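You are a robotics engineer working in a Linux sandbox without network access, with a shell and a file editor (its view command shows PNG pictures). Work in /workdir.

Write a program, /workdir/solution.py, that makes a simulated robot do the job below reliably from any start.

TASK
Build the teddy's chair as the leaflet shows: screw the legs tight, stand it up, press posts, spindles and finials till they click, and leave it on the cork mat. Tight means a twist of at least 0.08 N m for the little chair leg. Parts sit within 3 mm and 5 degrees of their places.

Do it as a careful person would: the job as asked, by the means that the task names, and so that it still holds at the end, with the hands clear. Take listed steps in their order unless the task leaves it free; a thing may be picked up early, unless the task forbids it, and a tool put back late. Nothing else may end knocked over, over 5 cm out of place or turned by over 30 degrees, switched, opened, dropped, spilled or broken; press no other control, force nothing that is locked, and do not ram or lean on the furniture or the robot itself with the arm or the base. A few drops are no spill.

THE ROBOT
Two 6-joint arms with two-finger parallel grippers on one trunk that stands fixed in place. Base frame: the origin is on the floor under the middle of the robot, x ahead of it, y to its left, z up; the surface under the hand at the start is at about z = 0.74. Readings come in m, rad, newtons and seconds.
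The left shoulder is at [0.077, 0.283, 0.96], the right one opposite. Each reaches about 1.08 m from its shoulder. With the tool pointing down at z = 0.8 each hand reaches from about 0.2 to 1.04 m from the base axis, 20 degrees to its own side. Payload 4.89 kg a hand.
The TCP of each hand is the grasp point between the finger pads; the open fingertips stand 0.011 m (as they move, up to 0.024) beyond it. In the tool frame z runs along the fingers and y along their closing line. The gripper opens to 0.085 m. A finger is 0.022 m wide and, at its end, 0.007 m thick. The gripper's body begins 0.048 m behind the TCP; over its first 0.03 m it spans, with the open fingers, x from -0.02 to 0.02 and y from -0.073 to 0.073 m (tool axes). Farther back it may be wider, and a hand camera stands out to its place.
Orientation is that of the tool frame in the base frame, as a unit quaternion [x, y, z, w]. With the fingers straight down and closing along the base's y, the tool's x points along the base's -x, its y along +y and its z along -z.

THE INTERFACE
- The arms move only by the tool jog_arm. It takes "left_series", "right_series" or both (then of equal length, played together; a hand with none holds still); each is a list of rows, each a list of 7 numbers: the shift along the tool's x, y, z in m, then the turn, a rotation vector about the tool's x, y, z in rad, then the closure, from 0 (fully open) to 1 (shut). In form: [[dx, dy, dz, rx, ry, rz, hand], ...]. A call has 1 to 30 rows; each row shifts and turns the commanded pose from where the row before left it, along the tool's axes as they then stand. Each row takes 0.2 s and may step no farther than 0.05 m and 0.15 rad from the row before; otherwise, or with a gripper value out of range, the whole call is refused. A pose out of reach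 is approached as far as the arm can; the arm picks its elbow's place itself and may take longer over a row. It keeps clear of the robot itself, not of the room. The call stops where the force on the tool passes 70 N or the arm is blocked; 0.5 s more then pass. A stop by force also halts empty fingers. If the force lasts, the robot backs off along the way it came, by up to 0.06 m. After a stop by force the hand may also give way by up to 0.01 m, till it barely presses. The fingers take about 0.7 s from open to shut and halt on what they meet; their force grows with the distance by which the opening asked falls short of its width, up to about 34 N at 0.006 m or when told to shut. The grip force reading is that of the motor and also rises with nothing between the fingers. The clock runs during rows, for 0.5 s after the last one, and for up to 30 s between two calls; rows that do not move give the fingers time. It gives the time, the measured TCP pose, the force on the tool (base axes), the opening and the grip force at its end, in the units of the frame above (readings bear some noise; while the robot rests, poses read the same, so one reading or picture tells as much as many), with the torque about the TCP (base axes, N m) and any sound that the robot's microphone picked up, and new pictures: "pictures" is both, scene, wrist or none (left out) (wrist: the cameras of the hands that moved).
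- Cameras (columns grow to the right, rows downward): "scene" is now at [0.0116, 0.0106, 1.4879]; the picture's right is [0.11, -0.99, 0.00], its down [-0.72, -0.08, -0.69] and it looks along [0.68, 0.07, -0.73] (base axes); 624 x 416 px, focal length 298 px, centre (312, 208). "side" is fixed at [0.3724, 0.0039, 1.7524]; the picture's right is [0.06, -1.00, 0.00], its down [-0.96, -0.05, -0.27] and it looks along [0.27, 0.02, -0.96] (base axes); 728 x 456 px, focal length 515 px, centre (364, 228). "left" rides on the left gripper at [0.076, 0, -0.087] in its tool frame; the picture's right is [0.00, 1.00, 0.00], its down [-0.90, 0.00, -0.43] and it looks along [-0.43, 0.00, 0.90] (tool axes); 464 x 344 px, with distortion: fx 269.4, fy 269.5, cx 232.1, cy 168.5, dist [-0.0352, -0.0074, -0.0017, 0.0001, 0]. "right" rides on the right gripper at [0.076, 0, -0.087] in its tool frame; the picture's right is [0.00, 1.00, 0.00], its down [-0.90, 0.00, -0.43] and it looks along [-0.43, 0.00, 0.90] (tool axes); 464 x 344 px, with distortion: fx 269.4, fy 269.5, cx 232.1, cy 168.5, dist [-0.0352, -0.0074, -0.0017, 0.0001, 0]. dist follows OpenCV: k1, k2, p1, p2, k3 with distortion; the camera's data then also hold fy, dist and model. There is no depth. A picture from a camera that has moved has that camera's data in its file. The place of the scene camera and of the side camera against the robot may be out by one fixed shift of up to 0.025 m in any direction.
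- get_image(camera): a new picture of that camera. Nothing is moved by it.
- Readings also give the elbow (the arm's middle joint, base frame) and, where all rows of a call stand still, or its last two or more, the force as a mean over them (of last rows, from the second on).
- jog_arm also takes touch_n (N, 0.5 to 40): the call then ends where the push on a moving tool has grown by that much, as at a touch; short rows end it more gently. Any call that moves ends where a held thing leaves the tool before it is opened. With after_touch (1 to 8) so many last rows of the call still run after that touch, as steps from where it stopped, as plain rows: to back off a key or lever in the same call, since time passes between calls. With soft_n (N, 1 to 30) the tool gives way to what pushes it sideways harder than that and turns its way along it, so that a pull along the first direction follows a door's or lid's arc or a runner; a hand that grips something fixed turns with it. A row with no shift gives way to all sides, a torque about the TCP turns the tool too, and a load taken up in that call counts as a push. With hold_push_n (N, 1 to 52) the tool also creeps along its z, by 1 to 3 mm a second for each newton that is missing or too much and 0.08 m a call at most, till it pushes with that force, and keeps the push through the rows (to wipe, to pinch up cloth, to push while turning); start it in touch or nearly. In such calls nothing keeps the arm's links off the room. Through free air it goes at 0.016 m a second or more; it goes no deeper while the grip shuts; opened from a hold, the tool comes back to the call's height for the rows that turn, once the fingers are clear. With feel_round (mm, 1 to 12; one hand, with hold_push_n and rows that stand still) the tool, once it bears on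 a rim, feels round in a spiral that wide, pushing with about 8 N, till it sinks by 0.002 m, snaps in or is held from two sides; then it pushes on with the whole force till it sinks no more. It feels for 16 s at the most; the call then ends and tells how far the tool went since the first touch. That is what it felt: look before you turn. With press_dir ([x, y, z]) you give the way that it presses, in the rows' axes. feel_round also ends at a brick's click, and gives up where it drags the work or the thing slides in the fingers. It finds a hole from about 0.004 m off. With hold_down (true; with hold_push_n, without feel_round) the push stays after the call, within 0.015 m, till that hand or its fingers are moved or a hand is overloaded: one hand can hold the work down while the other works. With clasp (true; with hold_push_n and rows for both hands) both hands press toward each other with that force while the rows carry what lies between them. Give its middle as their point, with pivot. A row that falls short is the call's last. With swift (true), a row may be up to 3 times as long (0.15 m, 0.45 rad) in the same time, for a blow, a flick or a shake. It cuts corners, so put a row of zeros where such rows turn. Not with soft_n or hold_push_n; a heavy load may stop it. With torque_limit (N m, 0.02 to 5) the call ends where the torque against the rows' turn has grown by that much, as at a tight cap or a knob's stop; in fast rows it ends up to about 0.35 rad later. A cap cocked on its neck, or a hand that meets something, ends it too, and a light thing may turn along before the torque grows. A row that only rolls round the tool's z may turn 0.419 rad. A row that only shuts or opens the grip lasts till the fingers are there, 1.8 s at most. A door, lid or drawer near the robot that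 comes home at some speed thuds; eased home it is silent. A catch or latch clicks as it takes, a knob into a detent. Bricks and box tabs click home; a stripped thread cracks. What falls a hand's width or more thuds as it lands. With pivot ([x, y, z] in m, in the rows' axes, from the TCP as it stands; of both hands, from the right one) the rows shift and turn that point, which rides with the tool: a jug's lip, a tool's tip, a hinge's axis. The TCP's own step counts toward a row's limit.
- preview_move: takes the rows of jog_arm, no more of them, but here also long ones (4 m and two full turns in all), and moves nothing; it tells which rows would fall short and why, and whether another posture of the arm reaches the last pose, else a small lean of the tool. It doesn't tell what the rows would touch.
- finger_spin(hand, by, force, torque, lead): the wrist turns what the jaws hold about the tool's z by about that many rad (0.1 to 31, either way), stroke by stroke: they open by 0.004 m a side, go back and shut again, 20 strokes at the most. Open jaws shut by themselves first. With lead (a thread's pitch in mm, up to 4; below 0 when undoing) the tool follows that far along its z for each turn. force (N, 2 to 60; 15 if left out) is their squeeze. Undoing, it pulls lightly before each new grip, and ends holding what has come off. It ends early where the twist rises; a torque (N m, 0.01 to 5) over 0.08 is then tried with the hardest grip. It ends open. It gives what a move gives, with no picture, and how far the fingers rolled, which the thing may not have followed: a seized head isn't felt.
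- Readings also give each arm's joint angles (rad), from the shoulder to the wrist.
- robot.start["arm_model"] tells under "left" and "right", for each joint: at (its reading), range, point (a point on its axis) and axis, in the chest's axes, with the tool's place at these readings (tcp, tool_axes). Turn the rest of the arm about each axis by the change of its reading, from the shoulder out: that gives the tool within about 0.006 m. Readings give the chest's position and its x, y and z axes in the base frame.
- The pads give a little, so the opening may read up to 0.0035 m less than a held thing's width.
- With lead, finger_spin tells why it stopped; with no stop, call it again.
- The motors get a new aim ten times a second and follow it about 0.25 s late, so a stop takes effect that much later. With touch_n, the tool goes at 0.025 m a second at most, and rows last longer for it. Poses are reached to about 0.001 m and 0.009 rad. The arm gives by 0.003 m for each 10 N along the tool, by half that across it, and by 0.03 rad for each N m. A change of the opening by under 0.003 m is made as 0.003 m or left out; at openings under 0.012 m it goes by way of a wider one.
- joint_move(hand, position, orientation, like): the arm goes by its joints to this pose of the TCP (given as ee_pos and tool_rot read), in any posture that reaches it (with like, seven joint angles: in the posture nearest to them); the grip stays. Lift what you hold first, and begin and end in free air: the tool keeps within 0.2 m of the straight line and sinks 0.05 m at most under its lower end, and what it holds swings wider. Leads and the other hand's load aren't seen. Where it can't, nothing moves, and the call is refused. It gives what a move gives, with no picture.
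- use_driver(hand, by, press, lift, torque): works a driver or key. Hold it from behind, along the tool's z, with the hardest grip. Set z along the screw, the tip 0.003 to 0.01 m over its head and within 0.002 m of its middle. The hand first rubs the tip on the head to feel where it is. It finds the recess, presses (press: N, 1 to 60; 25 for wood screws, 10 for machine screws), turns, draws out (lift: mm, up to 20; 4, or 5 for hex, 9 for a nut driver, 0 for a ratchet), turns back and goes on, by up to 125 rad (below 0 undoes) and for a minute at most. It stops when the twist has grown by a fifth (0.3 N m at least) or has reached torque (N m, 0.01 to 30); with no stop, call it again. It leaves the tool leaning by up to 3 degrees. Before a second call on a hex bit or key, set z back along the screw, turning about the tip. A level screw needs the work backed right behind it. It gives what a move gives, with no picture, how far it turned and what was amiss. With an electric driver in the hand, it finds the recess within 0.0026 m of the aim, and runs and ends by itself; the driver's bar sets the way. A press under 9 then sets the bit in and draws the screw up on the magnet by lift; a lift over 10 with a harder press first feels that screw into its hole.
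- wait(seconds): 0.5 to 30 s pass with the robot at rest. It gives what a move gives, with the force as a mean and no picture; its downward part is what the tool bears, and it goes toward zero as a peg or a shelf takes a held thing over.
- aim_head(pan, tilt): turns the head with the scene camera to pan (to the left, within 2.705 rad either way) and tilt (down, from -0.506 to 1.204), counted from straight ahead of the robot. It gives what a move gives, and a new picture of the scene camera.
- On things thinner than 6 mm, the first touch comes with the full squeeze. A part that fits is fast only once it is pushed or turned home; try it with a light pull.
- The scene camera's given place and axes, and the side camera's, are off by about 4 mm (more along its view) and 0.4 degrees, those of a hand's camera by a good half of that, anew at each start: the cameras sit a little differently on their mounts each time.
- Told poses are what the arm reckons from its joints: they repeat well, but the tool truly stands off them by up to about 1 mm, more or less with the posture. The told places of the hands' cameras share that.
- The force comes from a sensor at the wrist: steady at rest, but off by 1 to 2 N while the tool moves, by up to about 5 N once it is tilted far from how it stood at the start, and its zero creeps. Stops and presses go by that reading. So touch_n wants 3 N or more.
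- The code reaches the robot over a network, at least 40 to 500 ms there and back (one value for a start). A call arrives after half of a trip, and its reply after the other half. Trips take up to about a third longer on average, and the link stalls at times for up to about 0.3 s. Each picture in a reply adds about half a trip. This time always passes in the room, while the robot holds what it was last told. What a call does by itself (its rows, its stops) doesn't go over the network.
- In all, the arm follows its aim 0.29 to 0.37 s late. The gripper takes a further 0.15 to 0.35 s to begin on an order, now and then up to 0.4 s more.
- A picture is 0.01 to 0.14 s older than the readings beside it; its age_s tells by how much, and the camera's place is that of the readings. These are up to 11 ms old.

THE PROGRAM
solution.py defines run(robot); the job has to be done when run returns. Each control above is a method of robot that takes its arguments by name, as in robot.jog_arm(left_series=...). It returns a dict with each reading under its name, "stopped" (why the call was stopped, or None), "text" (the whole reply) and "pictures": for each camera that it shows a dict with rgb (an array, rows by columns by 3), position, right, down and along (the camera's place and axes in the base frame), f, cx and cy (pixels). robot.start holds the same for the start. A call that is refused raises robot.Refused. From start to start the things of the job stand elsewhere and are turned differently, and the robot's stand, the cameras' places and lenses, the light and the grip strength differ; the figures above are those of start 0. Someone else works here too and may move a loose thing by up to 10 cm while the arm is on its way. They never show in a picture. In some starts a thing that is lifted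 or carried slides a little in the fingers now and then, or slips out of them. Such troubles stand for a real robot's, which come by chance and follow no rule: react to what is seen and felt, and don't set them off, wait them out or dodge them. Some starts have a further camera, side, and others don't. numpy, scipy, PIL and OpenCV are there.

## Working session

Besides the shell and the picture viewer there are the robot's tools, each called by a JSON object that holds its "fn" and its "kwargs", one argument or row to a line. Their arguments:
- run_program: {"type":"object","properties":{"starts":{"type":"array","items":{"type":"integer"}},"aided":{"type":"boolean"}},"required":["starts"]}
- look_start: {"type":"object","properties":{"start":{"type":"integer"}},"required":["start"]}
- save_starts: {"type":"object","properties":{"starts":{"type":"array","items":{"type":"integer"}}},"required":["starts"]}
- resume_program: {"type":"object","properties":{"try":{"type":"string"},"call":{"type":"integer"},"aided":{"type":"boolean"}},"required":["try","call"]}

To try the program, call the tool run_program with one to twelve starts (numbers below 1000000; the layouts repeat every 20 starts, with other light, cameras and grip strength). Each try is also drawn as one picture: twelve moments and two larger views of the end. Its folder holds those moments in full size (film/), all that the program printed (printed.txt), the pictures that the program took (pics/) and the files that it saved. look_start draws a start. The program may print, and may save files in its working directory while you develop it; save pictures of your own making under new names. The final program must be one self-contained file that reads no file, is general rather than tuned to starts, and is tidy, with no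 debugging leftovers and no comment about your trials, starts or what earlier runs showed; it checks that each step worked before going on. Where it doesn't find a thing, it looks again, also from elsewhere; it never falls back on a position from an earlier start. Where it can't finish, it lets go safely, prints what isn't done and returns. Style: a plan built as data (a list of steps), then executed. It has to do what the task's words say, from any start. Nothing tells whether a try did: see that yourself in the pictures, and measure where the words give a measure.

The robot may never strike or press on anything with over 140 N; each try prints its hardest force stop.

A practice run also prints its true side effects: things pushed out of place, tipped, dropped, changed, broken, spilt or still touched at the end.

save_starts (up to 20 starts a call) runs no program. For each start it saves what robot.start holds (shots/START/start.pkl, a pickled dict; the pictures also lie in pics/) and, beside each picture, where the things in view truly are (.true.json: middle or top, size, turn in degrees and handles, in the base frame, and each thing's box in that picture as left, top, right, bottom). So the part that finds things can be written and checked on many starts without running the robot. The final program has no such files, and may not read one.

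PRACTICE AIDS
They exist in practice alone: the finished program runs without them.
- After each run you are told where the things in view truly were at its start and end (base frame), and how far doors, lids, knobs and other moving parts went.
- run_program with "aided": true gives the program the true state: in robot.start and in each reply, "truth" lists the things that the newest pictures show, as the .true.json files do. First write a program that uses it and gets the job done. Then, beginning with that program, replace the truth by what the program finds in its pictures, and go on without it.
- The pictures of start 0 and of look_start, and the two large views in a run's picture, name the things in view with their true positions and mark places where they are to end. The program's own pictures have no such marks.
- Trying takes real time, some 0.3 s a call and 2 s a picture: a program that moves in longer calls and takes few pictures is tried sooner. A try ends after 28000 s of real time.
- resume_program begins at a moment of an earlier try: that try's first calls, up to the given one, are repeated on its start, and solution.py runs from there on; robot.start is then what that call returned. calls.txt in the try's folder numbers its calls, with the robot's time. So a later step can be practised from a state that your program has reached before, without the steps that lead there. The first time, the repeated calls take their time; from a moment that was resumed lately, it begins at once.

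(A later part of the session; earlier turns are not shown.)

```bash
cd /workdir && cat dev/p2_arm.py dev/p3_parts.py
```

```text
# ---------------------------------------------------------------- arms

FULL_OPENING = 85 * MM
FINGER_REACH = 24 * MM
ARM_LENGTH = 0.817
WRIST_ASIDE, WRIST_BEHIND, WRIST_ABOVE = 0.127, 0.1, 0.242
ROLL_RANGE = 168
GIVE = 0.3 * MM

# Twist is the last joint's turn from its middle in degrees, spare how much farther the arm could
# stretch, and joints are the middles of the wrist's housings.
Posture = namedtuple("Posture", "twist spare joints")


@lru_cache
def hand_balls(opening):
    """Middles and radii of balls that cover the hand at this opening, in the tool's frame."""
    balls = [mm(0, 0, -z, 42) for z in (95, 125, 155, 185)] + [mm(45, 0, -100, 22), mm(76, 0, -95, 28)]
    for back, thick, wide, radius in mm((0, 11, 7, 1), (10, 9, 8, 4), (20, 9, 13, 4), (32, 13, 29, 4),
                                        (42, 18, 47, 4), (55, 18, 53, 4), (70, 18, 58, 4), (88, 18, 61, 4)):
        wide = min(wide + opening / 2, 71 * MM)
        sides = [np.linspace(-half, half, int(half / (6 * MM)) + 2) for half in (thick, wide)]
        balls += [[x, y, FINGER_REACH - back, radius] for x, y in itertools.product(*sides)]
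    return np.array(balls)[:, :3], np.array(balls)[:, 3]


def gap_between(tool, opening, other_tool, other_opening):
    """The room between two hands."""
    (points, radii), (others, other_radii) = hand_balls(opening), hand_balls(other_opening)
    return np.min(cdist(tool(points), other_tool(others)) - radii[:, None] - other_radii)


class Body:
    """The robot, with the newest readings and the clicks heard so far."""

    def __init__(self, robot):
        self.robot = robot
        self.readings = robot.start
        self.clicks = 0

    def do(self, control, **arguments):
        try:
            reply = getattr(self.robot, control)(**arguments)
        except self.robot.Refused as refusal:
            raise Trouble(f"{control} was refused: {refusal}") from refusal
        if "time_s" in reply:
            self.readings = reply
        self.clicks += len(re.findall(r"heard:.*(?:snap|click)", reply["text"]))
        return reply


class Arm:
    """One arm. While it carries a part or has the chair, held is that thing's frame in the tool's."""

    def __init__(self, body, side):
        self.body, self.side = body, side
        self.sign = 1 if side == "left" else -1
        self.closure = float(np.clip(1 - self.opening / FULL_OPENING, 0, 1))
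        self.mount = Frame(CAMERA_PLACE, CAMERA_AXES)
        self.base = np.array([0.06, self.sign * 0.42, 0.96])
        self.load, self.held, self.has_chair = None, None, False

    def reading(self, name):
        return np.array(self.body.readings[f"{self.side}_{name}"], float)

    @property
    def tool(self):
        return Frame(self.reading("ee_pos"), Rotation.from_quat(self.reading("tool_rot")).as_matrix())

    @property
    def opening(self):
        return float(self.reading("gripper_width"))

    @property
    def roll(self):
        """How far the last joint stands from its middle, as a turn about the tool's z."""
        return -self.sign * self.reading("joint angles")[6]

    def bearing(self, point):
        """The tool's yaw over this point with the last joint in its middle."""
        x, y, _ = np.moveaxis(point - self.base, -1, 0)
        return np.degrees(np.arctan2(y, x) + self.sign * np.arcsin(WRIST_ASIDE / np.hypot(x, y)))

    def posture(self, frame):
        """How the arm stands, elbow up, with the tool at this frame. The origin may be many points."""
        wrist = frame.backed(WRIST_ABOVE).origin
        heading = np.radians(self.bearing(wrist))
        side = np.stack([-np.sin(heading), np.cos(heading), 0 * heading], axis=-1)
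        spoke = unit(np.cross(frame.axes[:, 2], side))
        knuckle = wrist - WRIST_BEHIND * spoke
        forearm = knuckle + self.sign * WRIST_ASIDE * side
        x, y, _ = np.moveaxis(-spoke @ frame.axes, -1, 0)
        return Posture(np.degrees(np.arctan2(y, x)), ARM_LENGTH - np.linalg.norm(forearm - self.base, axis=-1),
                       (wrist, knuckle, forearm))

    def spare_reach(self, points):
        """How much farther the arm could stretch with the tool pointing down at these points."""
        return self.posture(Frame(points, pointing_down())).spare

    def reaches(self, frame, twist=ROLL_RANGE):
        posture = self.posture(frame)
        return abs(posture.twist) < twist and posture.spare > 8 * MM

    def within_reach(self, frame, spare=8 * MM):
        """The frame, drawn toward the arm's base as far as needed."""
        inward = unit((self.base - frame.origin) * [1, 1, 0])
        while self.posture(frame).spare < spare:
            frame = frame.shifted(inward * 2 * MM)
        return frame

    def room(self, solids, frame, opening, shifts=np.zeros((1, 3))):
        """The least room that the solids leave the hand and the forearm at this frame, so shifted."""
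        points, radii = hand_balls(opening)
        wrist, knuckle, forearm = self.posture(frame).joints
        way = forearm - self.base
        bend = np.sqrt(max(0, ARM_LENGTH ** 2 - way @ way)) / 2
        elbow = self.base + way / 2 + bend * unit(np.cross(way, np.cross(UP, way)))
        joints = np.r_[np.linspace(wrist, knuckle, 3), np.linspace(knuckle, forearm, 3), np.linspace(forearm, elbow, 9)]
        points, radii = np.r_[frame(points), joints], np.r_[radii, [60 * MM] * len(joints)]
        return clearance(solids, points + shifts[:, None], radii)

    def row(self, shift=(0, 0, 0), spin=(0, 0, 0)):
        return [*map(float, shift), *map(float, spin), self.closure]

    def rows(self, start, end, pace=0.045, swing=0.14):
        shift = end.origin - start.origin
        spin = Rotation.from_matrix(start.axes.T @ end.axes).as_rotvec()
        count = int(max(1, np.ceil(np.linalg.norm(shift) / pace), np.ceil(np.linalg.norm(spin) / swing)))
        step = Rotation.from_rotvec(spin / count).as_matrix()
        rows, axes = [], start.axes
        for _ in range(count):
            rows.append(self.row(shift @ axes / count, spin / count))
            axes = axes @ step
        return rows

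    def rolling(self, angle):
        count = max(1, int(np.ceil(abs(angle) / 0.41)))
        return [self.row(spin=(0, 0, angle / count))] * count

    def play(self, rows, **options):
        for first in range(0, len(rows), 30):
            reply = self.body.do("jog_arm", **{f"{self.side}_series": rows[first:first + 30]}, **options)
            if reply["stopped"]:
                break
        check("left the tool" not in reply["text"], f"the {self.side} hand lost what it held")
        return reply

    def move(self, *targets, pace=0.045, swing=0.14):
        """Through free air by way of the targets; the last must be reached."""
        rows, start = [], self.tool
        for target in targets:
            rows += self.rows(start, target, pace, swing)
            start = target
        for _ in range(3):
            stop = self.play(rows)["stopped"]
            check(not stop, f"the {self.side} arm met something: {stop}")
            if not self.is_at(start):
                self.play([self.row()] * 3)
            if self.is_at(start):
                return
            rows = self.rows(self.tool, start, pace, swing)
        raise Trouble(f"the {self.side} arm does not reach {start.origin.round(3)}")

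    def rest(self):
        self.body.do("wait", seconds=1.0)

    def is_at(self, target):
        return self.tool.distance_to(target) < 4 * MM and self.tool.angle_to(target) < 1.5

    def travel(self, target, height):
        """Up to height, across and down to target, turning the wrist the way its joint allows."""
        tool = self.tool
        start, end = (f if f.origin[2] > height - MM else self.within_reach(f.at_height(height))
                      for f in (tool, target))
        yaws = [self.bearing(f.origin) + self.posture(f).twist for f in (start, end)]
        middle = Frame((start.origin + end.origin) / 2, pointing_down(np.mean(yaws)))
        stops = [start, *([middle] if abs(yaws[1] - yaws[0]) > 130 else []), end]
        self.move(*[b for a, b in zip([tool] + stops, stops)
                    if min(a.distance_to(b), b.distance_to(target)) > MM or b is middle], target)

    def settle(self, target, point=(0, 0, 0), tolerance=0.6 * MM, tries=5):
        """Creeps on until the given point of the tool stands over its target."""
        for _ in range(tries):
            tool = self.tool
            miss = target(point) - tool(point)
            lean = Rotation.from_matrix(tool.axes.T @ target.axes).as_rotvec()
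            lean[np.degrees(np.abs(lean)) < 0.45] = 0
            trace("settle", miss / MM, np.degrees(lean))
            if np.hypot(*miss[:2]) < tolerance and abs(miss[2]) < MM and not lean.any():
                return
            axes = tool.axes @ Rotation.from_rotvec(0.7 * lean).as_matrix()
            self.play(self.rows(tool, Frame(tool(point) + 0.7 * miss - axes @ point, axes)))

    def slide(self, shift, pace, **options):
        """A straight shift of the commanded pose, in base axes."""
        tool = self.tool
        return self.play(self.rows(tool, tool.shifted(shift), pace), **options)

    def creep_to(self, target, touch=5, pace=4 * MM):
        """Slowly to the target; tells whether it touched something on the way."""
        return bool(self.play(self.rows(self.tool, target, pace), touch_n=touch)["stopped"])

    def back_off(self, distance):
        self.slide(-distance * self.tool.axes[:, 2], 20 * MM)

    def lower_to(self, z, touch=4, pace=1.5 * MM):
        """Straight down to this height; tells whether it touched something on the way."""
        return bool(self.slide(UP * (z - self.tool.origin[2]), pace, touch_n=touch)["stopped"])

    def upward_force(self, shift=0.0):
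        """The mean upward force on the tool at rest, after a small step along the tool."""
        self.play([self.row((0, 0, shift))] + [self.row()] * 3)
        return self.reading("mean force")[2]

    def push(self, force):
        self.play([self.row()] * 6, hold_push_n=force)

    def ease_off(self, free):
        """Rises until the upward force is back near what it was in free air."""
        for _ in range(4):
            load = self.reading("force")[2] - free
            if load < 3:
                break
            self.slide(UP * load * GIVE, 3 * MM)

    def aim_opening(self, opening):
        """Sets the opening that the next rows ask for."""
        self.closure = float(np.clip(1 - opening / FULL_OPENING, 0, 1))

    def grip(self, opening):
        self.aim_opening(opening)
        self.play([self.row()])
        return self.opening

    def take_hold(self, part, frame, grip):
        """Notes how the part, which stood at frame, sits now that the fingers have centred it."""
        held = grip.inverse()
        held.origin[::2] = self.tool.local(frame.origin)[::2]
        self.load, self.held = part, part.kind.likest(held, part.kind.grip.inverse())
        part.hand, part.lost = self.side, False

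    @property
    def is_empty(self):
        return self.opening < 3 * MM

    def holds_properly(self):
        return self.load.kind.is_usual(self.held.inverse())

    def swing_to(self, target, like):
        """By the joints to target, in the posture nearest to the given angles."""
        reply = self.body.do("joint_move", hand=self.side, position=target.origin.tolist(), like=like,
                             orientation=Rotation.from_matrix(target.axes).as_quat().tolist())
        check(not reply["stopped"], f"the {self.side} arm met something: {reply['stopped']}")

    def look(self):
        reply = self.play([self.row()], pictures="wrist")
        return View(reply["pictures"][self.side], self.tool, self.mount, self.opening)


# ---------------------------------------------------------------- the kit

TABLE = 0.74
MAT_TOP = TABLE + 4 * MM
TRAY_TOP = TABLE + 20 * MM
MAT_SIZE = mm(206, 246)
TRAY_SIZE = mm(250, 190)


def rectangle(size, radius):
    return np.array([[x * size[0] / 2, y * size[1] / 2, radius] for x, y in ((1, 1), (-1, 1), (-1, -1), (1, -1))])


MAT = Board(rectangle(MAT_SIZE, MM), TABLE - MAT_TOP, 0.0, spacing=6 * MM)
TABLE_TOP = Board(rectangle(mm(4000, 4000), MM), TABLE - 0.1, TABLE, spacing=1.0)
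FINGER = Board(rectangle(mm(22, 8), MM), -20 * MM, FINGER_REACH)
HAND_SHAPE = Lathe(mm((-300, 100), (0, 100)), spacing=50 * MM)
LEAFLET = Board(rectangle(mm(200, 480), MM), 0.0, 0.2, spacing=1.0)
LEAFLET_FROM_MAT = mm(290, 20, 0)
TRAY = Board(rectangle(TRAY_SIZE, 8 * MM), TABLE - TRAY_TOP, 0.0, key=-WARM, spacing=5 * MM)

# The seat's frame lies on whichever face is up, with x toward the chair's back.
SEAT_THICKNESS = 18 * MM
SEAT_CORNERS = mm([80, 85, 22], [-80, 85, 36], [-80, -85, 36], [80, -85, 22])
LEG_HOLES = mm([-42, 48, 3], [42, -48, 3], [-42, -48, 3], [42, 48, 3])
BACK_HOLES = mm([58, -66, 5.5], [58, 66, 5.5])
FRONT_HOLES = mm([-35, -66, 5.5], [-35, 66, 5.5])
SPINDLE_HOLES = mm([58, -32, 3.5], [58, 0, 3.5], [58, 32, 3.5])
OTHER_FACE = Frame(-UP * SEAT_THICKNESS, turn("x", 180))
SEAT_UNDERSIDE = Board(SEAT_CORNERS, -SEAT_THICKNESS, 0.0, LEG_HOLES, spacing=6 * MM)
SEAT_FACE = Board(SEAT_CORNERS, -SEAT_THICKNESS, 0.0, [*BACK_HOLES, *FRONT_HOLES, *SPINDLE_HOLES], spacing=6 * MM)

POST_FOOT = [(-12, 3.2), (-8.5, 5), (0, 5), (0, 8.5), (4, 8.5), (10, 7), (24, 8.8), (45, 6.1), (53, 8.5), (60, 8.5)]
POST_HEAD = [(110, 6), (125, 6), (125, 4), (136.5, 4), (140, 2.5)]
ARMREST_HEIGHT, RAIL_HEIGHT, RAIL_THICKNESS = mm(60, 125, 26)
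BIG_HOLE = mm(51.5, 0, 0)

LEG_SHAPE = Lathe(mm((-9, 3), (0, 3), (0, 10), (4, 9.8), (11, 8.2), (15, 10), (17.5, 10.2), (22, 8.7), (32, 9.6),
                     (45, 11.2), (55, 10.4), (66, 8.7), (76, 7.9), (79.5, 10.3), (83, 8.3), (88, 9.4), (125, 6.6)))
LEG_COLLAR_SHAPE = Lathe(np.c_[LEG_SHAPE.heights, LEG_SHAPE.radii][:8], 0.8 * MM)
BACK_POST_SHAPE = Lathe(mm(*POST_FOOT, (60, 6), *POST_HEAD))
POST_HEAD_SHAPE = Lathe(mm(*POST_HEAD), spacing=0.5 * MM)
ARM_POST_SHAPE = Lathe(mm(*POST_FOOT, (60, 4), (66.5, 4), (70, 2.5)), spacing=2 * MM)
SPINDLE_SHAPE = Lathe(mm((-12, 1.6), (-9, 3), (0, 3), (0, 5), (38, 6.2), (102, 4.8), (125, 4.5), (125, 3), (130.5, 3),
                         (133.5, 1.5)))
FINIAL_SHAPE = Lathe(mm((0, 8), (4, 8), (6, 6), (11, 8.9), (15, 9.3), (19.5, 8), (23, 4.6), (24.5, 1.5)), MM)
ARMREST_SHAPE = Board(mm([64.5, 11.2, 10], [-64.5, 13.7, 12], [-64.5, -13.7, 12], [64.5, -11.2, 10]), 0.0, 10 * MM,
                      holes=mm([-41.5, 0, 4.5]), bores=mm([51.5, 0, 6.5]), spacing=3 * MM)
RAIL_PEGS = [(Lathe(mm((0, 3), (6.5, 3), (8, 2)), 1.5 * MM), Frame(mm(x, 0, 26))) for x in (-66, 66)]
RAIL_SHAPE = Board(rectangle(mm(168, 18), 6 * MM), 0.0, RAIL_THICKNESS, pegs=RAIL_PEGS, spacing=3 * MM)


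class Kind:
    """A sort of part; the measures are given in mm.

    Hold is the TCP's height over its foot in the usual grip, which has the camera on its +x side.
    Width is what the jaws read there, and lead the height over its place at which it first meets
    the chair. Spots are places along its length to take it by when it lies.
    """

    def __init__(self, name, shape, hold, width, lead, spots):
        self.name, self.shape, self.spots = name, shape, mm(*spots)
        self.hold, self.width, self.lead = mm(hold, width, lead)
        self.grip = Frame(UP * self.hold, pointing_down(180))
        self.round = isinstance(shape, Lathe)
        self.lengthwise = np.eye(3)[np.argmax(shape.half)]
        self.middle, self.length = shape.centre @ self.lengthwise, 2 * shape.half.max()
        self.stands = shape.bottom == 0
        self.girth = np.median(np.interp(self.line()[:, 2], shape.heights, shape.radii) if self.round else shape.half)

    def spun(self, axis, degrees):
        """The part turned about its middle, in its own frame."""
        axes = turn(axis, degrees)
        return Frame(self.shape.centre - axes @ self.shape.centre, axes)

    def likenesses(self):
        """Turns that leave the part the same."""
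        if self.round:
            return [self.spun("z", yaw) for yaw in (0, 180, 90, -90)]
        return [Frame(), self.spun("z" if self.shape.pegs else "x", 180)]

    def likest(self, frame, wanted):
        """Of the frames that put the part as this one does, the one that is turned most like wanted."""
        if self.round:
            (a, b, _), (c, d, _), _ = frame.axes.T @ wanted.axes
            return frame.turned("z", np.degrees(np.arctan2(c - b, a + d)))
        return min((frame @ likeness for likeness in self.likenesses()), key=wanted.angle_to)

    def is_usual(self, grip):
        """Whether the part can be fitted when the tool has this frame in the part's."""
        usual = self.grip.inverse()
        miss = self.grip @ self.likest(grip.inverse(), usual)
        return miss.angle_to(Frame()) < 10 and np.all(np.abs(miss.origin) < 5 * MM + 25 * MM * self.lengthwise)

    @cached_property
    def attitudes(self):
        """Turns that leave the part looking much the same."""
        if not self.round:
            return [self.spun("x", roll) @ self.spun("y", flip) for roll in range(0, 180, 15) for flip in (0, 180)]
        if self.length > 4 * self.girth:
            return [Frame(), self.spun("y", 180)]
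        return [Frame(), *(self.spun("yz", (tilt, heading)) for tilt in (55, 90, 125) for heading in range(0, 360, 24))]

    def along(self, centre, lengthwise):
        """A frame that puts its middle at this point and its length this way."""
        side = unit(np.cross(UP, lengthwise) + 1e-9 * np.cross((1, 0, 0), lengthwise))
        up = np.cross(lengthwise, side)
        axes = np.c_[-up, side, lengthwise] if self.round else np.c_[lengthwise, side, up]
        return Frame(centre - axes @ self.shape.centre, axes)

    def line(self, count=12):
        """Points from end to end along its middle."""
        return self.shape.centre + np.linspace(-1, 1, count)[:, None] * self.lengthwise * self.shape.half

    def extent(self, frame):
        """How low and how high it reaches when it is at this frame."""
        reach = np.abs(frame.axes[2]) * self.shape.half
        reach = np.hypot(*reach[:2]) + reach[2] if self.round else reach.sum()
        return frame(self.shape.centre)[2] + np.array([-reach, reach])

    def nearest_side(self, direction):
        """The way out of its long side or its top that is nearest to this one, in its own frame."""
        if self.round and direction[2] < 0.9:
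            return unit(direction * [1, 1, 0])
        k = 1 + np.argmax(np.abs(direction[1:]))
        return np.eye(3)[k] * np.sign(direction[k])


LEG = Kind("leg", LEG_SHAPE, 85, 20.4, 9, (10, 25, 42, 65, 85, 110))
BACK_POST = Kind("back post", BACK_POST_SHAPE, 97, 11.6, 12, (2, 14, 24, 52, 75, 97, 118))
ARM_POST = Kind("short post", ARM_POST_SHAPE, 42, 16.5, 12, (0, 24, 55))
ARMREST = Kind("armrest", ARMREST_SHAPE, 22, 25.5, 80, (-50, -25, 0, 25, 50))
SPINDLE = Kind("spindle", SPINDLE_SHAPE, 92, 10.6, 12, (10, 25, 42, 70, 95, 115))
RAIL = Kind("top rail", RAIL_SHAPE, 28, 17.7, 15, (-46, -20, 0, 20, 46))
FINIAL = Kind("finial", FINIAL_SHAPE, 26, 18.2, 8, (-6, 15))


class Part:
    """A part with its slot in the frame of its tray and its home in the frame of the seat.

    Stray is where it was last known to be, if not in its slot.
    """

    def __init__(self, kind, tray, slot, home):
        self.kind, self.tray, self.hand = kind, tray, tray
        self.slot, self.home = (Frame.level(mm(*pose[:3]), pose[3]) for pose in (slot, home))
        self.stray = None
        self.lost = self.fitted = False


def kit():
    """All parts in the leaflet's order; slots and homes are x, y, z in mm and a yaw."""
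    return [
        Part(LEG, "left", (20, 55, 0, 180), (-42, 48, 0, 180)),
        Part(LEG, "left", (20, -10, 0, 180), (42, -48, 0, 180)),
        Part(LEG, "left", (85, -10, 0, 180), (-42, -48, 0, 180)),
        Part(LEG, "left", (85, 55, 0, 180), (42, 48, 0, 180)),
        Part(BACK_POST, "right", (90, 60, 0, 180), (58, -66, 0, 0)),
        Part(BACK_POST, "right", (90, -60, 0, 180), (58, 66, 0, 0)),
        Part(ARM_POST, "right", (-25, 60, 0, 180), (-35, -66, 0, -90)),
        Part(ARM_POST, "right", (-25, -60, 0, 180), (-35, 66, 0, 90)),
        Part(ARMREST, "left", (-45, 20, 8, 90), (6.5, 66, 60, 0)),
        Part(ARMREST, "left", (45, -68, 8, 0), (6.5, -66, 60, 0)),
        Part(SPINDLE, "right", (33, 60, 0, 180), (58, -32, 0, 90)),
        Part(SPINDLE, "right", (33, -60, 0, 180), (58, 0, 0, 90)),
        Part(SPINDLE, "right", (60, 0, 0, 180), (58, 32, 0, 90)),
        Part(RAIL, "right", (-90, 0, 0, 90), (58, 0, 125, 90)),
        Part(FINIAL, "left", (-98, -45, 0, 180), (58, 66, 151, 0)),
        Part(FINIAL, "left", (-98, 45, 0, 180), (58, -66, 151, 0)),
    ]
```

```bash
cd /workdir && cat dev/p4_bench.py dev/p4z_scan.py dev/p5_search.py dev/p5z_mover.py
```

```text
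# ---------------------------------------------------------------- knowing the table

PARKING_HEIGHT = 1.08


class Bench:
    """What is known of the things on the table, and how the hands get about among them."""

    def __init__(self, robot):
        self.body = Body(robot)
        self.left, self.right = Arm(self.body, "left"), Arm(self.body, "right")
        self.arms = {"left": self.left, "right": self.right}
        self.parts = kit()
        self.trays, self.mat, self.seat = {}, None, None
        self.standing = False

    def other(self, arm):
        return self.right if arm is self.left else self.left

    def holder_of(self, part):
        return next((arm for arm in self.arms.values() if arm.load is part), None)

    def frame_of(self, part):
        arm = self.holder_of(part)
        if arm:
            return arm.tool @ arm.held
        if part.fitted:
            return (self.seat @ OTHER_FACE if self.standing and part.kind is LEG else self.seat) @ part.home
        return part.stray or self.trays[part.tray] @ part.slot

    def parts_on_seat(self):
        return [part for part in self.parts if part.fitted and (part.kind is not LEG or not self.standing)]

    def solids(self, but=()):
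        """The parts whose places are known, as shapes with frames."""
        return [(part.kind.shape, self.frame_of(part)) for part in self.parts if not part.lost and part not in but]

    def seat_solid(self):
        return SEAT_FACE if self.standing else SEAT_UNDERSIDE, self.seat

    def floors(self):
        return [(TABLE_TOP, Frame()), (MAT, self.mat), *((TRAY, tray) for tray in self.trays.values())]

    def chair_model(self):
        members = self.parts_on_seat()
        return Model([(self.seat_solid()[0], Frame())] + [(part.kind.shape, part.home) for part in members],
                     self.solids([part for part in self.parts if part.fitted]))

    def skyline(self):
        """The height of the highest thing that stands on the table."""
        return max(self.seat.origin[2], *(part.kind.extent(self.frame_of(part))[1] for part in self.parts
                                          if not part.lost and not self.holder_of(part)))

    def clear_height(self, arm):
        """The height at which the hand, with what it carries, passes over everything."""
        below = [FINGER_REACH]
        if arm.load:
            below += [-arm.load.kind.extent(Frame(axes=axes) @ arm.held)[0] for axes in (arm.tool.axes, pointing_down())]
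        return self.skyline() + max(below) + 20 * MM

    def go(self, arm, target):
        if not self.other(arm).has_chair:
            self.park(self.other(arm))
        arm.travel(target, self.clear_height(arm))

    def park(self, arm):
        place = Frame([0.5, arm.sign * 0.5, PARKING_HEIGHT], pointing_down())
        if not arm.is_at(place):
            arm.travel(place, max(PARKING_HEIGHT, self.clear_height(arm) if self.seat else 0))

    def survey(self):
        """Finds the mat and the trays roughly, with the head camera."""
        self.park(self.left)
        self.park(self.right)
        for pan, tilt in ((0.0, 0.85), (0.2, 0.7), (-0.2, 1.0)):
            view = View(self.body.do("aim_head", pan=pan, tilt=tilt)["pictures"]["scene"])
            chart = Map(view, np.array([0.7, 0, TABLE + 10 * MM]), np.array([0.3, 0.75]), 4 * MM)
            middle = chart.seen & np.all(np.abs(chart.points[..., :2] - [0.72, 0]) < [0.2, 0.55], axis=-1)
            blue, green = (tint - np.median(tint[middle]) for tint in tints(chart.rgb))
            mat, share = match_rectangle(chart, (green < -0.14) & (blue < -0.15), MAT_SIZE)
            shares = [share]
            for arm in (self.left, self.right):
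                side = arm.sign * (chart.points[..., 1] - mat.origin[1]) > 0
                tray, share = match_rectangle(chart, (blue > 0.35) & (green < blue) & side, TRAY_SIZE)
                self.trays[arm.side] = tray.at_height(TRAY_TOP)
                shares.append(share)
            log("survey", mat, self.trays, np.array(shares))
            if min(shares) > 0.4:
                self.mat = mat.at_height(MAT_TOP)
                self.seat = self.mat.raised(SEAT_THICKNESS)
                return
        raise Trouble("the mat and the trays are not to be seen")

    def find_seat(self, arm):
        """Looks for the seat all about where it was, from one place after another."""
        for aside in (0, 90, -90):
            place = self.seat.shifted(mm(0, aside, 0)).at_height(max(self.clear_height(arm), 1.0 + 0.06 * self.standing))
            self.go(arm, arm.within_reach(Frame(place.origin, pointing_down(arm.bearing(place.origin)))))
            view = arm.look()
            fit = find_level([view], self.chair_model(), self.seat, 130 * MM, 44)
            fit = max((find_level([view], self.chair_model(), fit.frame @ Frame.level((0, 0, 0), yaw), 6 * MM, 2, FLOATING)
                       for yaw in (0, 180)), key=lambda found: found.share)
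            log("find seat", fit, self.seat)
            if fit.share > 0.55:
                self.seat = fit.frame.at_height(self.seat.origin[2])
                return
        raise Trouble("the seat is not to be seen")

    def calibrate(self, side):
        """Finds how a hand camera truly sits, from views of the seat's holes all round."""
        arm = self.arms[side]
        arm.aim_opening(FULL_OPENING)
        self.find_seat(arm)
        views, sights = [], []
        for yaw, height in ((-70, 190), (-120, 95), (0, 95), (120, 95), (70, 190)):
            axes = pointing_down(arm.bearing(self.seat.origin) + yaw)
            arm.travel(arm.within_reach(Frame(self.seat.origin + mm(0, 0, height), axes)), 0.0)
            view = arm.look()
            seat = find_level([view], Model.of(SEAT_UNDERSIDE), self.seat, 15 * MM, 2, FLOATING).frame
            for k, hole in enumerate(LEG_HOLES * [1, 1, 0], 1):
                fit = fit_outline([view], Model.of(SEAT_UNDERSIDE, groups=slice(k, k + 1)), seat, SHIFT, (2.5, 1.5))
                if fit.shares[0] > 0.8:
                    sights.append((view, hole, view.project(fit.frame(hole))))
            views.append(view)
        check(len(sights) >= 12, "too few of the seat's holes were seen")

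        def unpack(values):
            mount = Frame(CAMERA_PLACE + values[:3], CAMERA_AXES @ Rotation.from_rotvec(values[3:6]).as_matrix())
            return mount, self.seat @ Frame.level([*values[6:8], 0], np.degrees(values[8]))

        def misses(values):
            mount, seat = unpack(values)
            errors = [view.project(seat(hole), view.tool @ mount) - pixel for view, hole, pixel in sights]
            return np.r_[np.ravel(errors), values[:3] * 0.2 / (2 * MM), values[3:6] * 0.2 / 0.005]

        result = least_squares(misses, np.zeros(9), loss="soft_l1", f_scale=0.3, x_scale=MM)
        log("calib", arm.side, len(sights), result.x[:3] / MM, np.degrees(result.x[3:6]), np.percentile(np.abs(result.fun), [50, 80, 100]))
        check(np.percentile(np.abs(result.fun), 80) < 0.6, "the views of the seat do not agree")
        arm.mount, self.seat = unpack(result.x)
        for view in views:
            view.camera = view.tool @ arm.mount
        fit = find_level(views, Model.of(MAT), self.mat, 60 * MM, 6)
        log("mat", fit, self.seat); truth()
        if fit.share > 0.3:
            self.mat = fit.frame

    def find_tray(self, side):
        arm = self.arms[side]
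        for aside in (0, 80, -80):
            tray = self.trays[side]
            self.go(arm, arm.within_reach(Frame(tray(mm(0, aside, 240)), pointing_down(tray.yaw, -15))))
            view = arm.look()
            chart = Map(view, tray.origin, 0.25, 2.5 * MM)
            blue, green = tints(chart.rgb)
            warm = np.percentile(blue[chart.seen], 35)
            tray, _ = match_rectangle(chart, (blue > warm + 0.35) & (green - blue < 0.4), TRAY_SIZE)
            fit = find_level([view], Model.of(TRAY, self.solids()), tray, 12 * MM, 4)
            log("tray", side, fit)
            if fit.share > 0.5:
                self.trays[side] = fit.frame
                return
        raise Trouble(f"the {side} tray is not to be seen")

    def follow_seat(self, arm, view):
        """Tells whether the view shows the seat about where it was; if not, looks for it."""
        fit = find_level([view], self.chair_model(), self.seat, 10 * MM, 6)
        log("seat", round(fit.share, 2), fit.frame, self.seat.local(fit.frame.origin) / MM)
        if fit.share > 0.55:
            self.seat = fit.frame
        else:
            self.find_seat(arm)
        return fit.share > 0.55


# ---------------------------------------------------------------- spotting a part in pictures

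CORNERS = np.array(list(itertools.product((-1, 1), repeat=3)))
NEUTRAL = 0.2

# Where a part may be: its middle, the way along it, and the evidence for that.
Lead = namedtuple("Lead", "evidence centre lengthwise")


class Scan:
    """A view with the known things struck out, in which to look for a part of one kind.

    The turned parts are paler than what they lie on, and the flat ones redder.
    """

    def __init__(self, view, kind, parts, seat, floors):
        self.view, self.kind, self.seat, self.eye = view, kind, seat, view.camera.origin
        drop = (self.eye[2] - TABLE) / np.maximum(-view.all_rays[..., 2], 0.05)
        self.range = np.percentile(drop[view.clear], 30)
        blur = max(1.0, 0.4 / self.range)
        glow = cv2.GaussianBlur(np.log(view.rgb + 16) @ ([0.5, 0, 0.5] if kind.round else [1.6, 0, -0.6]), (0, 0), blur)
        self.slope = (np.gradient(glow, axis=1) + 1j * np.gradient(glow, axis=0)) * blur
        struck = np.uint8(~view.clear)
        for shape, frame in parts:
            corners = frame(shape.centre + CORNERS * (shape.half + MM))
            if view.camera.local(corners)[:, 2].min() > 0.02:
                cv2.fillConvexPoly(struck, cv2.convexHull(np.rint(view.project(corners)).astype(np.int32)), 1)
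        self.free = struck == 0
        for shape, frame in (seat, *floors):
            for depth in (0, shape.top - shape.bottom):
                rim = np.rint(view.project(frame(shape.rim - UP * depth))).astype(np.int32)
                cv2.polylines(struck, [rim], True, 1, 3)
        self.struck = struck > 0
        ground = self.eye + drop[..., None] * view.all_rays
        self.near = ground[..., 0] < 1.2
        table = self.free & (np.abs(ground[..., 0] - seat[1].origin[0]) < 0.2) & (np.abs(ground[..., 1]) < 0.62)
        table &= in_sight([seat, *floors], ground, self.eye, 5 * MM)
        blue, green = (tint - np.median(tint[table if table.any() else view.clear])
                       for tint in tints(cv2.GaussianBlur(view.rgb, (0, 0), 0.8)))
        if kind.round:
            self.wood = (blue > -0.2) & (blue < 0.42) & (np.abs(green) < 0.2)
        else:
            self.wood = (blue < -0.2) & (green < -0.08)

    @staticmethod
    def flank(slope, struck, inward):
        """How much a slope looks like the part's edge, given the way into the part: 0 to 1."""
        rise = np.maximum((slope * np.conj(inward)).real, 0)
        return np.where(struck, NEUTRAL, rise ** 4 / (np.abs(slope) ** 2 + 0.02 ** 2) ** 2)

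    @cached_property
    def bars(self):
        """Pairs of rays through places where wood lies between two parallel edges."""
        height, width = self.struck.shape
        side, ball = int(np.hypot(height, width)), self.kind is FINIAL
        ratings = []
        for degrees in range(0, 180, 5):
            onto = cv2.getRotationMatrix2D((width / 2, height / 2), degrees, 1)
            onto[:, 2] += (side - width) / 2, (side - height) / 2
            layers = [self.flank(self.slope, self.struck, way * np.exp(1j * np.radians(degrees))) for way in (1j, -1j)]
            layers = cv2.warpAffine(np.dstack([*layers, self.wood & self.free]).astype(np.float32), onto, (side, side))
            rating = []
            for scale in self.view.focal[0] / self.range * 1.2 ** np.arange(-2, 4):
                length = int((0.1 if ball else 0.35) * self.kind.length * scale) * 2 + 1
                upper, lower, wood = cv2.split(cv2.blur(layers, (length, 1)))
                half = int(round(self.kind.girth * scale))
                rating.append(np.minimum(np.roll(upper, half, 0), np.roll(lower, -half, 0)) * wood)
            ratings.append(cv2.warpAffine(np.max(rating, axis=0), onto, (width, height), flags=cv2.WARP_INVERSE_MAP | 1))
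        rating = (np.mean(ratings, axis=0) if ball else np.max(ratings, axis=0)) * self.near
        bars = []
        while len(bars) < 4 and rating.max() > 0.22:
            row, column = np.unravel_index(np.argmax(rating), rating.shape)
            angle = np.radians(5 * np.argmax([layer[row, column] for layer in ratings]))
            run = np.array([np.cos(angle), np.sin(angle)])
            bars.append(self.view.rays([column, row] + np.outer((0, 10), run)))
            reach = self.view.focal[0] / self.range * np.array([self.kind.length / 2, 2 * self.kind.girth])
            cv2.ellipse(rating, (int(column), int(row)), (int(reach[0]), int(reach[1])), np.degrees(angle), 0, 360, 0, -1)
        return bars

    def evidence(self, centres, axes, share=1.0):
        """How much the picture speaks for, or against, this share of a part with these middles and axes."""
        view, kind = self.view, self.kind
        rays = unit(centres - self.eye)
        steps = np.linspace(-0.45, 0.45, 12) * kind.length * share
        if kind is FINIAL:
            angles = np.linspace(0, np.pi, len(steps), endpoint=False)[:, None]
            first = unit(np.cross(rays, view.camera.axes[:, 1]))[:, None]
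            axes, steps = first * np.cos(angles) + np.cross(rays[:, None], first) * np.sin(angles), 0 * steps
        else:
            axes = axes[:, None]
        points = centres[:, None] + steps[:, None] * axes
        across = np.cross(axes, rays[:, None])
        middle, *flanks = (view.project(points + side * kind.girth * unit(across)) for side in (0, 1, -1))
        sides = [self.flank(view.read(self.slope, flank), view.read(self.struck, flank),
                            np.exp(1j * np.angle((middle - flank) @ [1, 1j]))) for flank in flanks]
        seen = view.read(self.free, middle) * in_sight([self.seat], points, self.eye) * np.linalg.norm(across, axis=-1)
        count = np.maximum(seen.sum(axis=1), 1e-3)
        left, right, wood = (np.sum(seen * values, axis=1) / count for values in (*sides, view.read(self.wood, middle)))
        return (np.sqrt(left * right) * wood - NEUTRAL) * seen.mean(axis=1)


def follow_bar(scans, source, bar, floors):
    """The likeliest place of a part that one scan shows as this bar."""
    kind, (ray, beside) = source.kind, bar
    heights = np.arange(TABLE + 4 * MM, source.seat[1].origin[2] + 0.1, 3 * MM)
    leans = np.radians([0] if kind is FINIAL else np.arange(-80, 81, 5))
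    sideways = unit(beside - (beside @ ray) * ray)
    centres = np.repeat(source.eye + np.outer((heights - source.eye[2]) / min(ray[2], -0.05), ray), len(leans), axis=0)
    axes = np.tile(np.outer(np.cos(leans), sideways) + np.outer(np.sin(leans), ray), (len(heights), 1))

    def best(centres, axes, share):
        ends = centres[:, None] + np.linspace(-0.5, 0.5, 5)[:, None] * share * kind.length * axes[:, None]
        gap = np.min([shape.distance(frame.local(ends)) for shape, frame in floors], axis=(0, 2)) - kind.girth
        evidence = sum(scan.evidence(centres, axes, share) for scan in scans)
        evidence -= np.clip(gap / 0.15, 0, 0.2) + np.maximum(-gap - 8 * MM, 0) / 0.02 + 0.05 * np.abs(axes[:, 2])
        k = np.argmax(evidence)
        return Lead(evidence[k], centres[k], axes[k])

    lead = best(centres, axes, 0.6)
    for _ in range(2):
        shifts = np.outer(np.linspace(-0.35, 0.35, 29) * kind.length, lead.lengthwise)
        lead = best(lead.centre + shifts, np.tile(lead.lengthwise, (len(shifts), 1)), 1.0)
        steps = grid(1, 1, 1, step=1)
        shifts, turns = np.repeat(steps, len(steps), axis=0), np.tile(steps, (len(steps), 1))
        lead = best(lead.centre + 1.2 * MM * shifts, unit(lead.lengthwise + 0.03 * turns), 1.0)
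    if kind is FINIAL:
        return lead._replace(lengthwise=UP)
    beyond = lead.centre + np.outer((-0.8, 0.8), kind.length * lead.lengthwise)
    going_on = sum(scan.evidence(beyond, np.tile(lead.lengthwise, (2, 1)), 0.4) for scan in scans)
    return lead._replace(evidence=lead.evidence - max(*going_on, 0))


def fit_freely(views, kind, frame, blinds):
    """Fits a part that lies about where this frame puts it, trying the attitudes that look alike."""
    model, free = Model.of(kind.shape, blinds), range(5 if kind.round else 6)
    shifts = grid(*(2 * MM + 0.1 * kind.length * kind.lengthwise), step=2 * MM)

    def shifted(guess):
        return search_outline(views, model, [guess], shifts @ guess.axes.T)

    fits = []
    for found, _ in sorted((shifted(frame @ attitude) for attitude in kind.attitudes), key=lambda pair: -pair[1])[:4]:
        found, _ = shifted(fit_outline(views, model, found, free, (3, 2)).frame)
        fit = fit_outline(views, model, found, free, (3, 2, 1.5, 1.2))
        fits.append((rate_outline(views, model, fit.frame, np.zeros((1, 3)))[0] + fit.share, fit))
    log("freely", [(round(float(r), 2), round(float(f.share), 2)) for r, f in fits])
    return max(fits, key=lambda rated: rated[0])[1]


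def sightings(scans, floors, blinds):
    """Fits of the part at the few places that the scans speak most for."""
    kind, fits = scans[0].kind, []
    leads = sorted((follow_bar(scans, scan, bar, floors) for scan in scans for bar in scan.bars),
                   key=lambda lead: -lead.evidence)
    while leads and leads[0].evidence > 0.05 and len(fits) < 3:
        lead = leads[0]
        leads = [other for other in leads if np.linalg.norm(other.centre - lead.centre) > 25 * MM]
        views = [scan.view for scan in scans if scan.evidence(lead.centre[None], lead.lengthwise[None])[0] > 0.05]
        views.sort(key=lambda view: view.pixel_size(lead.centre))
        if views:
            fits.append(fit_freely(views[:3], kind, kind.along(lead.centre, lead.lengthwise), blinds))
            log("lead", round(lead.evidence, 2), lead.centre / MM, lead.lengthwise, len(views), round(fits[-1].share, 2))
    return fits


# ---------------------------------------------------------------- looking for a part that went astray

COLUMN = UP * np.arange(0, 0.3, 0.025)[:, None]


class Finder(Bench):
    """Looks for lost parts."""

    def free_arms(self):
        return [arm for arm in self.arms.values() if not arm.load and not arm.has_chair]

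    def obstacles(self, near, but=()):
        """What stands about near this point, the other hand included where it has the chair."""
        solids = [self.seat_solid(), *self.solids(but)]
        solids += [(HAND_SHAPE, arm.tool) for arm in self.arms.values() if arm.has_chair]
        return [(shape, frame) for shape, frame in solids if shape.distance(frame.local(near)) < 0.4]

    def leaflet(self):
        return [(LEAFLET, Frame(self.mat.origin + LEAFLET_FROM_MAT))]

    def lookouts(self):
        """Hands and places from which all of the table within reach is seen, under the seat too."""
        places = []
        for arm in self.free_arms():
            seat, tray = (frame.at_height(TABLE).origin for frame in (self.seat, self.trays[arm.side]))
            aside = mm(0, arm.sign, 0)
            for point, yaw, pitch in ((tray - 30 * aside, 0, -15), (seat + 60 * aside, -80, 5), (seat, -15, 12),
                                      (tray + 200 * aside, 0, -15), (tray + mm(240, 0, 0), 0, 10),
                                      (tray - 140 * aside - mm(90, 0, 0), 0, -15)):
                place = outlook(point, arm.sign * yaw, pitch, 0.46)
                places.append((point, arm, arm.within_reach(place.at_height(max(place.origin[2], self.clear_height(arm))))))
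        return places

    def vantages(self, part, frame):
        """A hand and two places, well apart, from which it sees much of the part from nearby."""
        line, lengthwise = frame(part.kind.line()), frame.axes @ part.kind.lengthwise
        centre = line.mean(axis=0)
        obstacles, options = self.obstacles(centre, [part]), []
        solids = obstacles + self.floors() + self.leaflet()
        nearest = max(0.14, 1.15 * part.kind.length)
        for arm, yaw, pitch in itertools.product(self.free_arms(), range(0, 360, 30), (-15, 5, 25)):
            for distance in nearest * 1.25 ** np.arange(7):
                place = outlook(centre, yaw, pitch, distance)
                if arm.reaches(place) and arm.room(solids, place, FULL_OPENING, self.descent(arm, place)) > 15 * MM:
                    eye = place(CAMERA_PLACE)
                    seen = in_sight(obstacles, line, eye, -MM).mean()
                    options.append((seen ** 2 / distance, arm, place, np.cross(unit(eye - centre), lengthwise)))
                    break
        pairs = [(min(a[0], b[0]) * min(np.linalg.norm(np.cross(a[3], b[3])), 0.7), a[1], [a[2], b[2]])
                 for a, b in itertools.combinations(options, 2) if a[1] is b[1]]
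        check(pairs, f"a {part.kind.name} lies out of reach")
        return max(pairs, key=lambda pair: pair[0])[1:]

    def descent(self, arm, place):
        """The shifts through which the hand comes down to this place."""
        top = arm.within_reach(place.at_height(max(place.origin[2], self.clear_height(arm))))
        return np.linspace(0, 1, 2 + int(top.distance_to(place) / 0.025))[:, None] * (top.origin - place.origin)

    def look_closely(self, part, frame):
        arm, places = self.vantages(part, frame)
        views = []
        for place in places:
            arm.aim_opening(FULL_OPENING)
            self.go(arm, place)
            views.append(arm.look())
        fit = fit_freely(views, part.kind, frame, self.obstacles(frame.origin, [part]) + self.floors()[2:])
        log("closely", arm.side, fit); true_part(part, fit.frame)
        return fit

    def search(self, part):
        """Gives the frame of a part that has strayed."""
        kind = part.kind
        fit = None if part.lost else self.look_closely(part, part.stray)
        if not fit or fit.share < 0.5:
            part.lost = True
            fit = self.look_closely(part, dev_find(self, part))
        check(fit.share > 0.4, f"a {kind.name} is not to be found")
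        frame = kind.likest(fit.frame, Frame())
        if kind.stands and frame.tilt < (8 if kind.round else 2.5):
            frame = Frame.level(frame(kind.shape.centre) - kind.shape.centre, frame.yaw)
        part.stray, part.lost = frame, False
        return frame


# ---------------------------------------------------------------- carrying the chair

class Mover(Finder):
    """Takes the chair by one of its parts and sets it down elsewhere."""

    def lift_chair(self, arm, height):
        if not arm.has_chair:
            arm.has_chair, arm.held = True, arm.tool.inverse() @ self.seat
        arm.slide(UP * height, 5 * MM)
        log("lifted", arm.reading("force"), arm.reading("ft_torque")); truth()

    def lower_chair(self, arm, place):
        """Lowers the chair, which hangs a little over this place, until it rests."""
        check(arm.lower_to((place @ arm.held.inverse()).origin[2] - 12 * MM, pace=2 * MM), "the chair found no rest")
        log("down", (arm.tool @ arm.held).origin / MM - place.origin / MM); truth()
        self.seat = place

    def carry_chair(self, arm, place, height=30 * MM):
        self.lift_chair(arm, height)
        arm.move(place.raised(height) @ arm.held.inverse(), pace=10 * MM, swing=0.05)
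        self.lower_chair(arm, place)

    def release_chair(self, arm):
        arm.has_chair = False
        arm.grip(arm.opening + 20 * MM)
        arm.back_off(90 * MM)

    def handles(self):
        """Grips by which the standing chair can be lifted, in the seat's frame, with their widths."""
        rail = [part for part in self.parts_on_seat() if part.kind is RAIL]
        if rail:
            return [(rail[0].home @ like @ RAIL.grip, RAIL.width) for like in RAIL.likenesses()]
        return [(Frame(post.home(mm(0, 0, 120)), pointing_down(np.degrees(np.arctan2(*post.home.origin[1::-1])) + side)),
                 BACK_POST.width) for post in self.parts_on_seat() if post.kind is BACK_POST for side in (90, -90)]

    def take_chair(self, arm, place):
        """Grips the standing chair so that this hand can carry it to the place."""
        handles = [handle for handle in self.handles() if all(arm.reaches(seat @ handle[0])
                                                              for seat in (self.seat, place.raised(30 * MM)))]
        check(handles, "the chair offers the hand nothing to lift it by")
        grip, width = max(handles, key=lambda handle: arm.sign * self.seat(handle[0].origin)[1]
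                          - 0.1 * MM * abs(arm.posture(self.seat @ handle[0]).twist))
        arm.aim_opening(width + 16 * MM)
        self.go(arm, arm.within_reach((self.seat @ grip).raised(70 * MM)))
        check(self.follow_seat(arm, arm.look()), "the chair has moved")
        arm.move(arm.within_reach((self.seat @ grip).raised(52 * MM)), pace=0.02)
        check(not arm.creep_to(self.seat @ grip, touch=3), "something is in the way of the hand")
        arm.settle(self.seat @ grip)
        check(abs(arm.grip(0) - width) < 2.5 * MM, "the hand did not get a good hold of the chair")

    def draw_chair_aside(self, points):
        """Moves the chair as far from these points as there is room for; gives the hand that still has it."""
        feet = np.concatenate([LEG.line() + leg.home.origin for leg in self.parts[:4]])
        chair = self.seat(np.r_[OTHER_FACE(feet), SEAT_FACE.rim])
        solids = self.floors()[2:] + self.leaflet() + self.solids([p for p in self.parts if p.fitted or p.stray])
        level = points * [1, 1, 0] + self.seat.origin * UP
        shifts = [shift for shift in grid(0.08, 0.2, 0, step=0.01)
                  if np.min(chair[:len(feet), 0]) + shift[0] > self.mat.origin[0] - 0.16
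                  and clearance(solids, chair + np.linspace(0.5, 1, 3)[:, None, None] * shift) > 18 * MM]
        shift = max(shifts, key=lambda shift: np.minimum(SEAT_FACE.distance(self.seat.local(level - shift) - UP * MM), 0.08).mean()
                    + 0.02 * abs(shift[1]) - 0.05 * np.linalg.norm(shift), default=np.zeros(3))
        arm = self.left if shift[1] > 0 else self.right
        log("aside", shift / MM)
        self.take_chair(arm, self.seat.shifted(shift))
        self.carry_chair(arm, self.seat.shifted(shift))
        return arm
```

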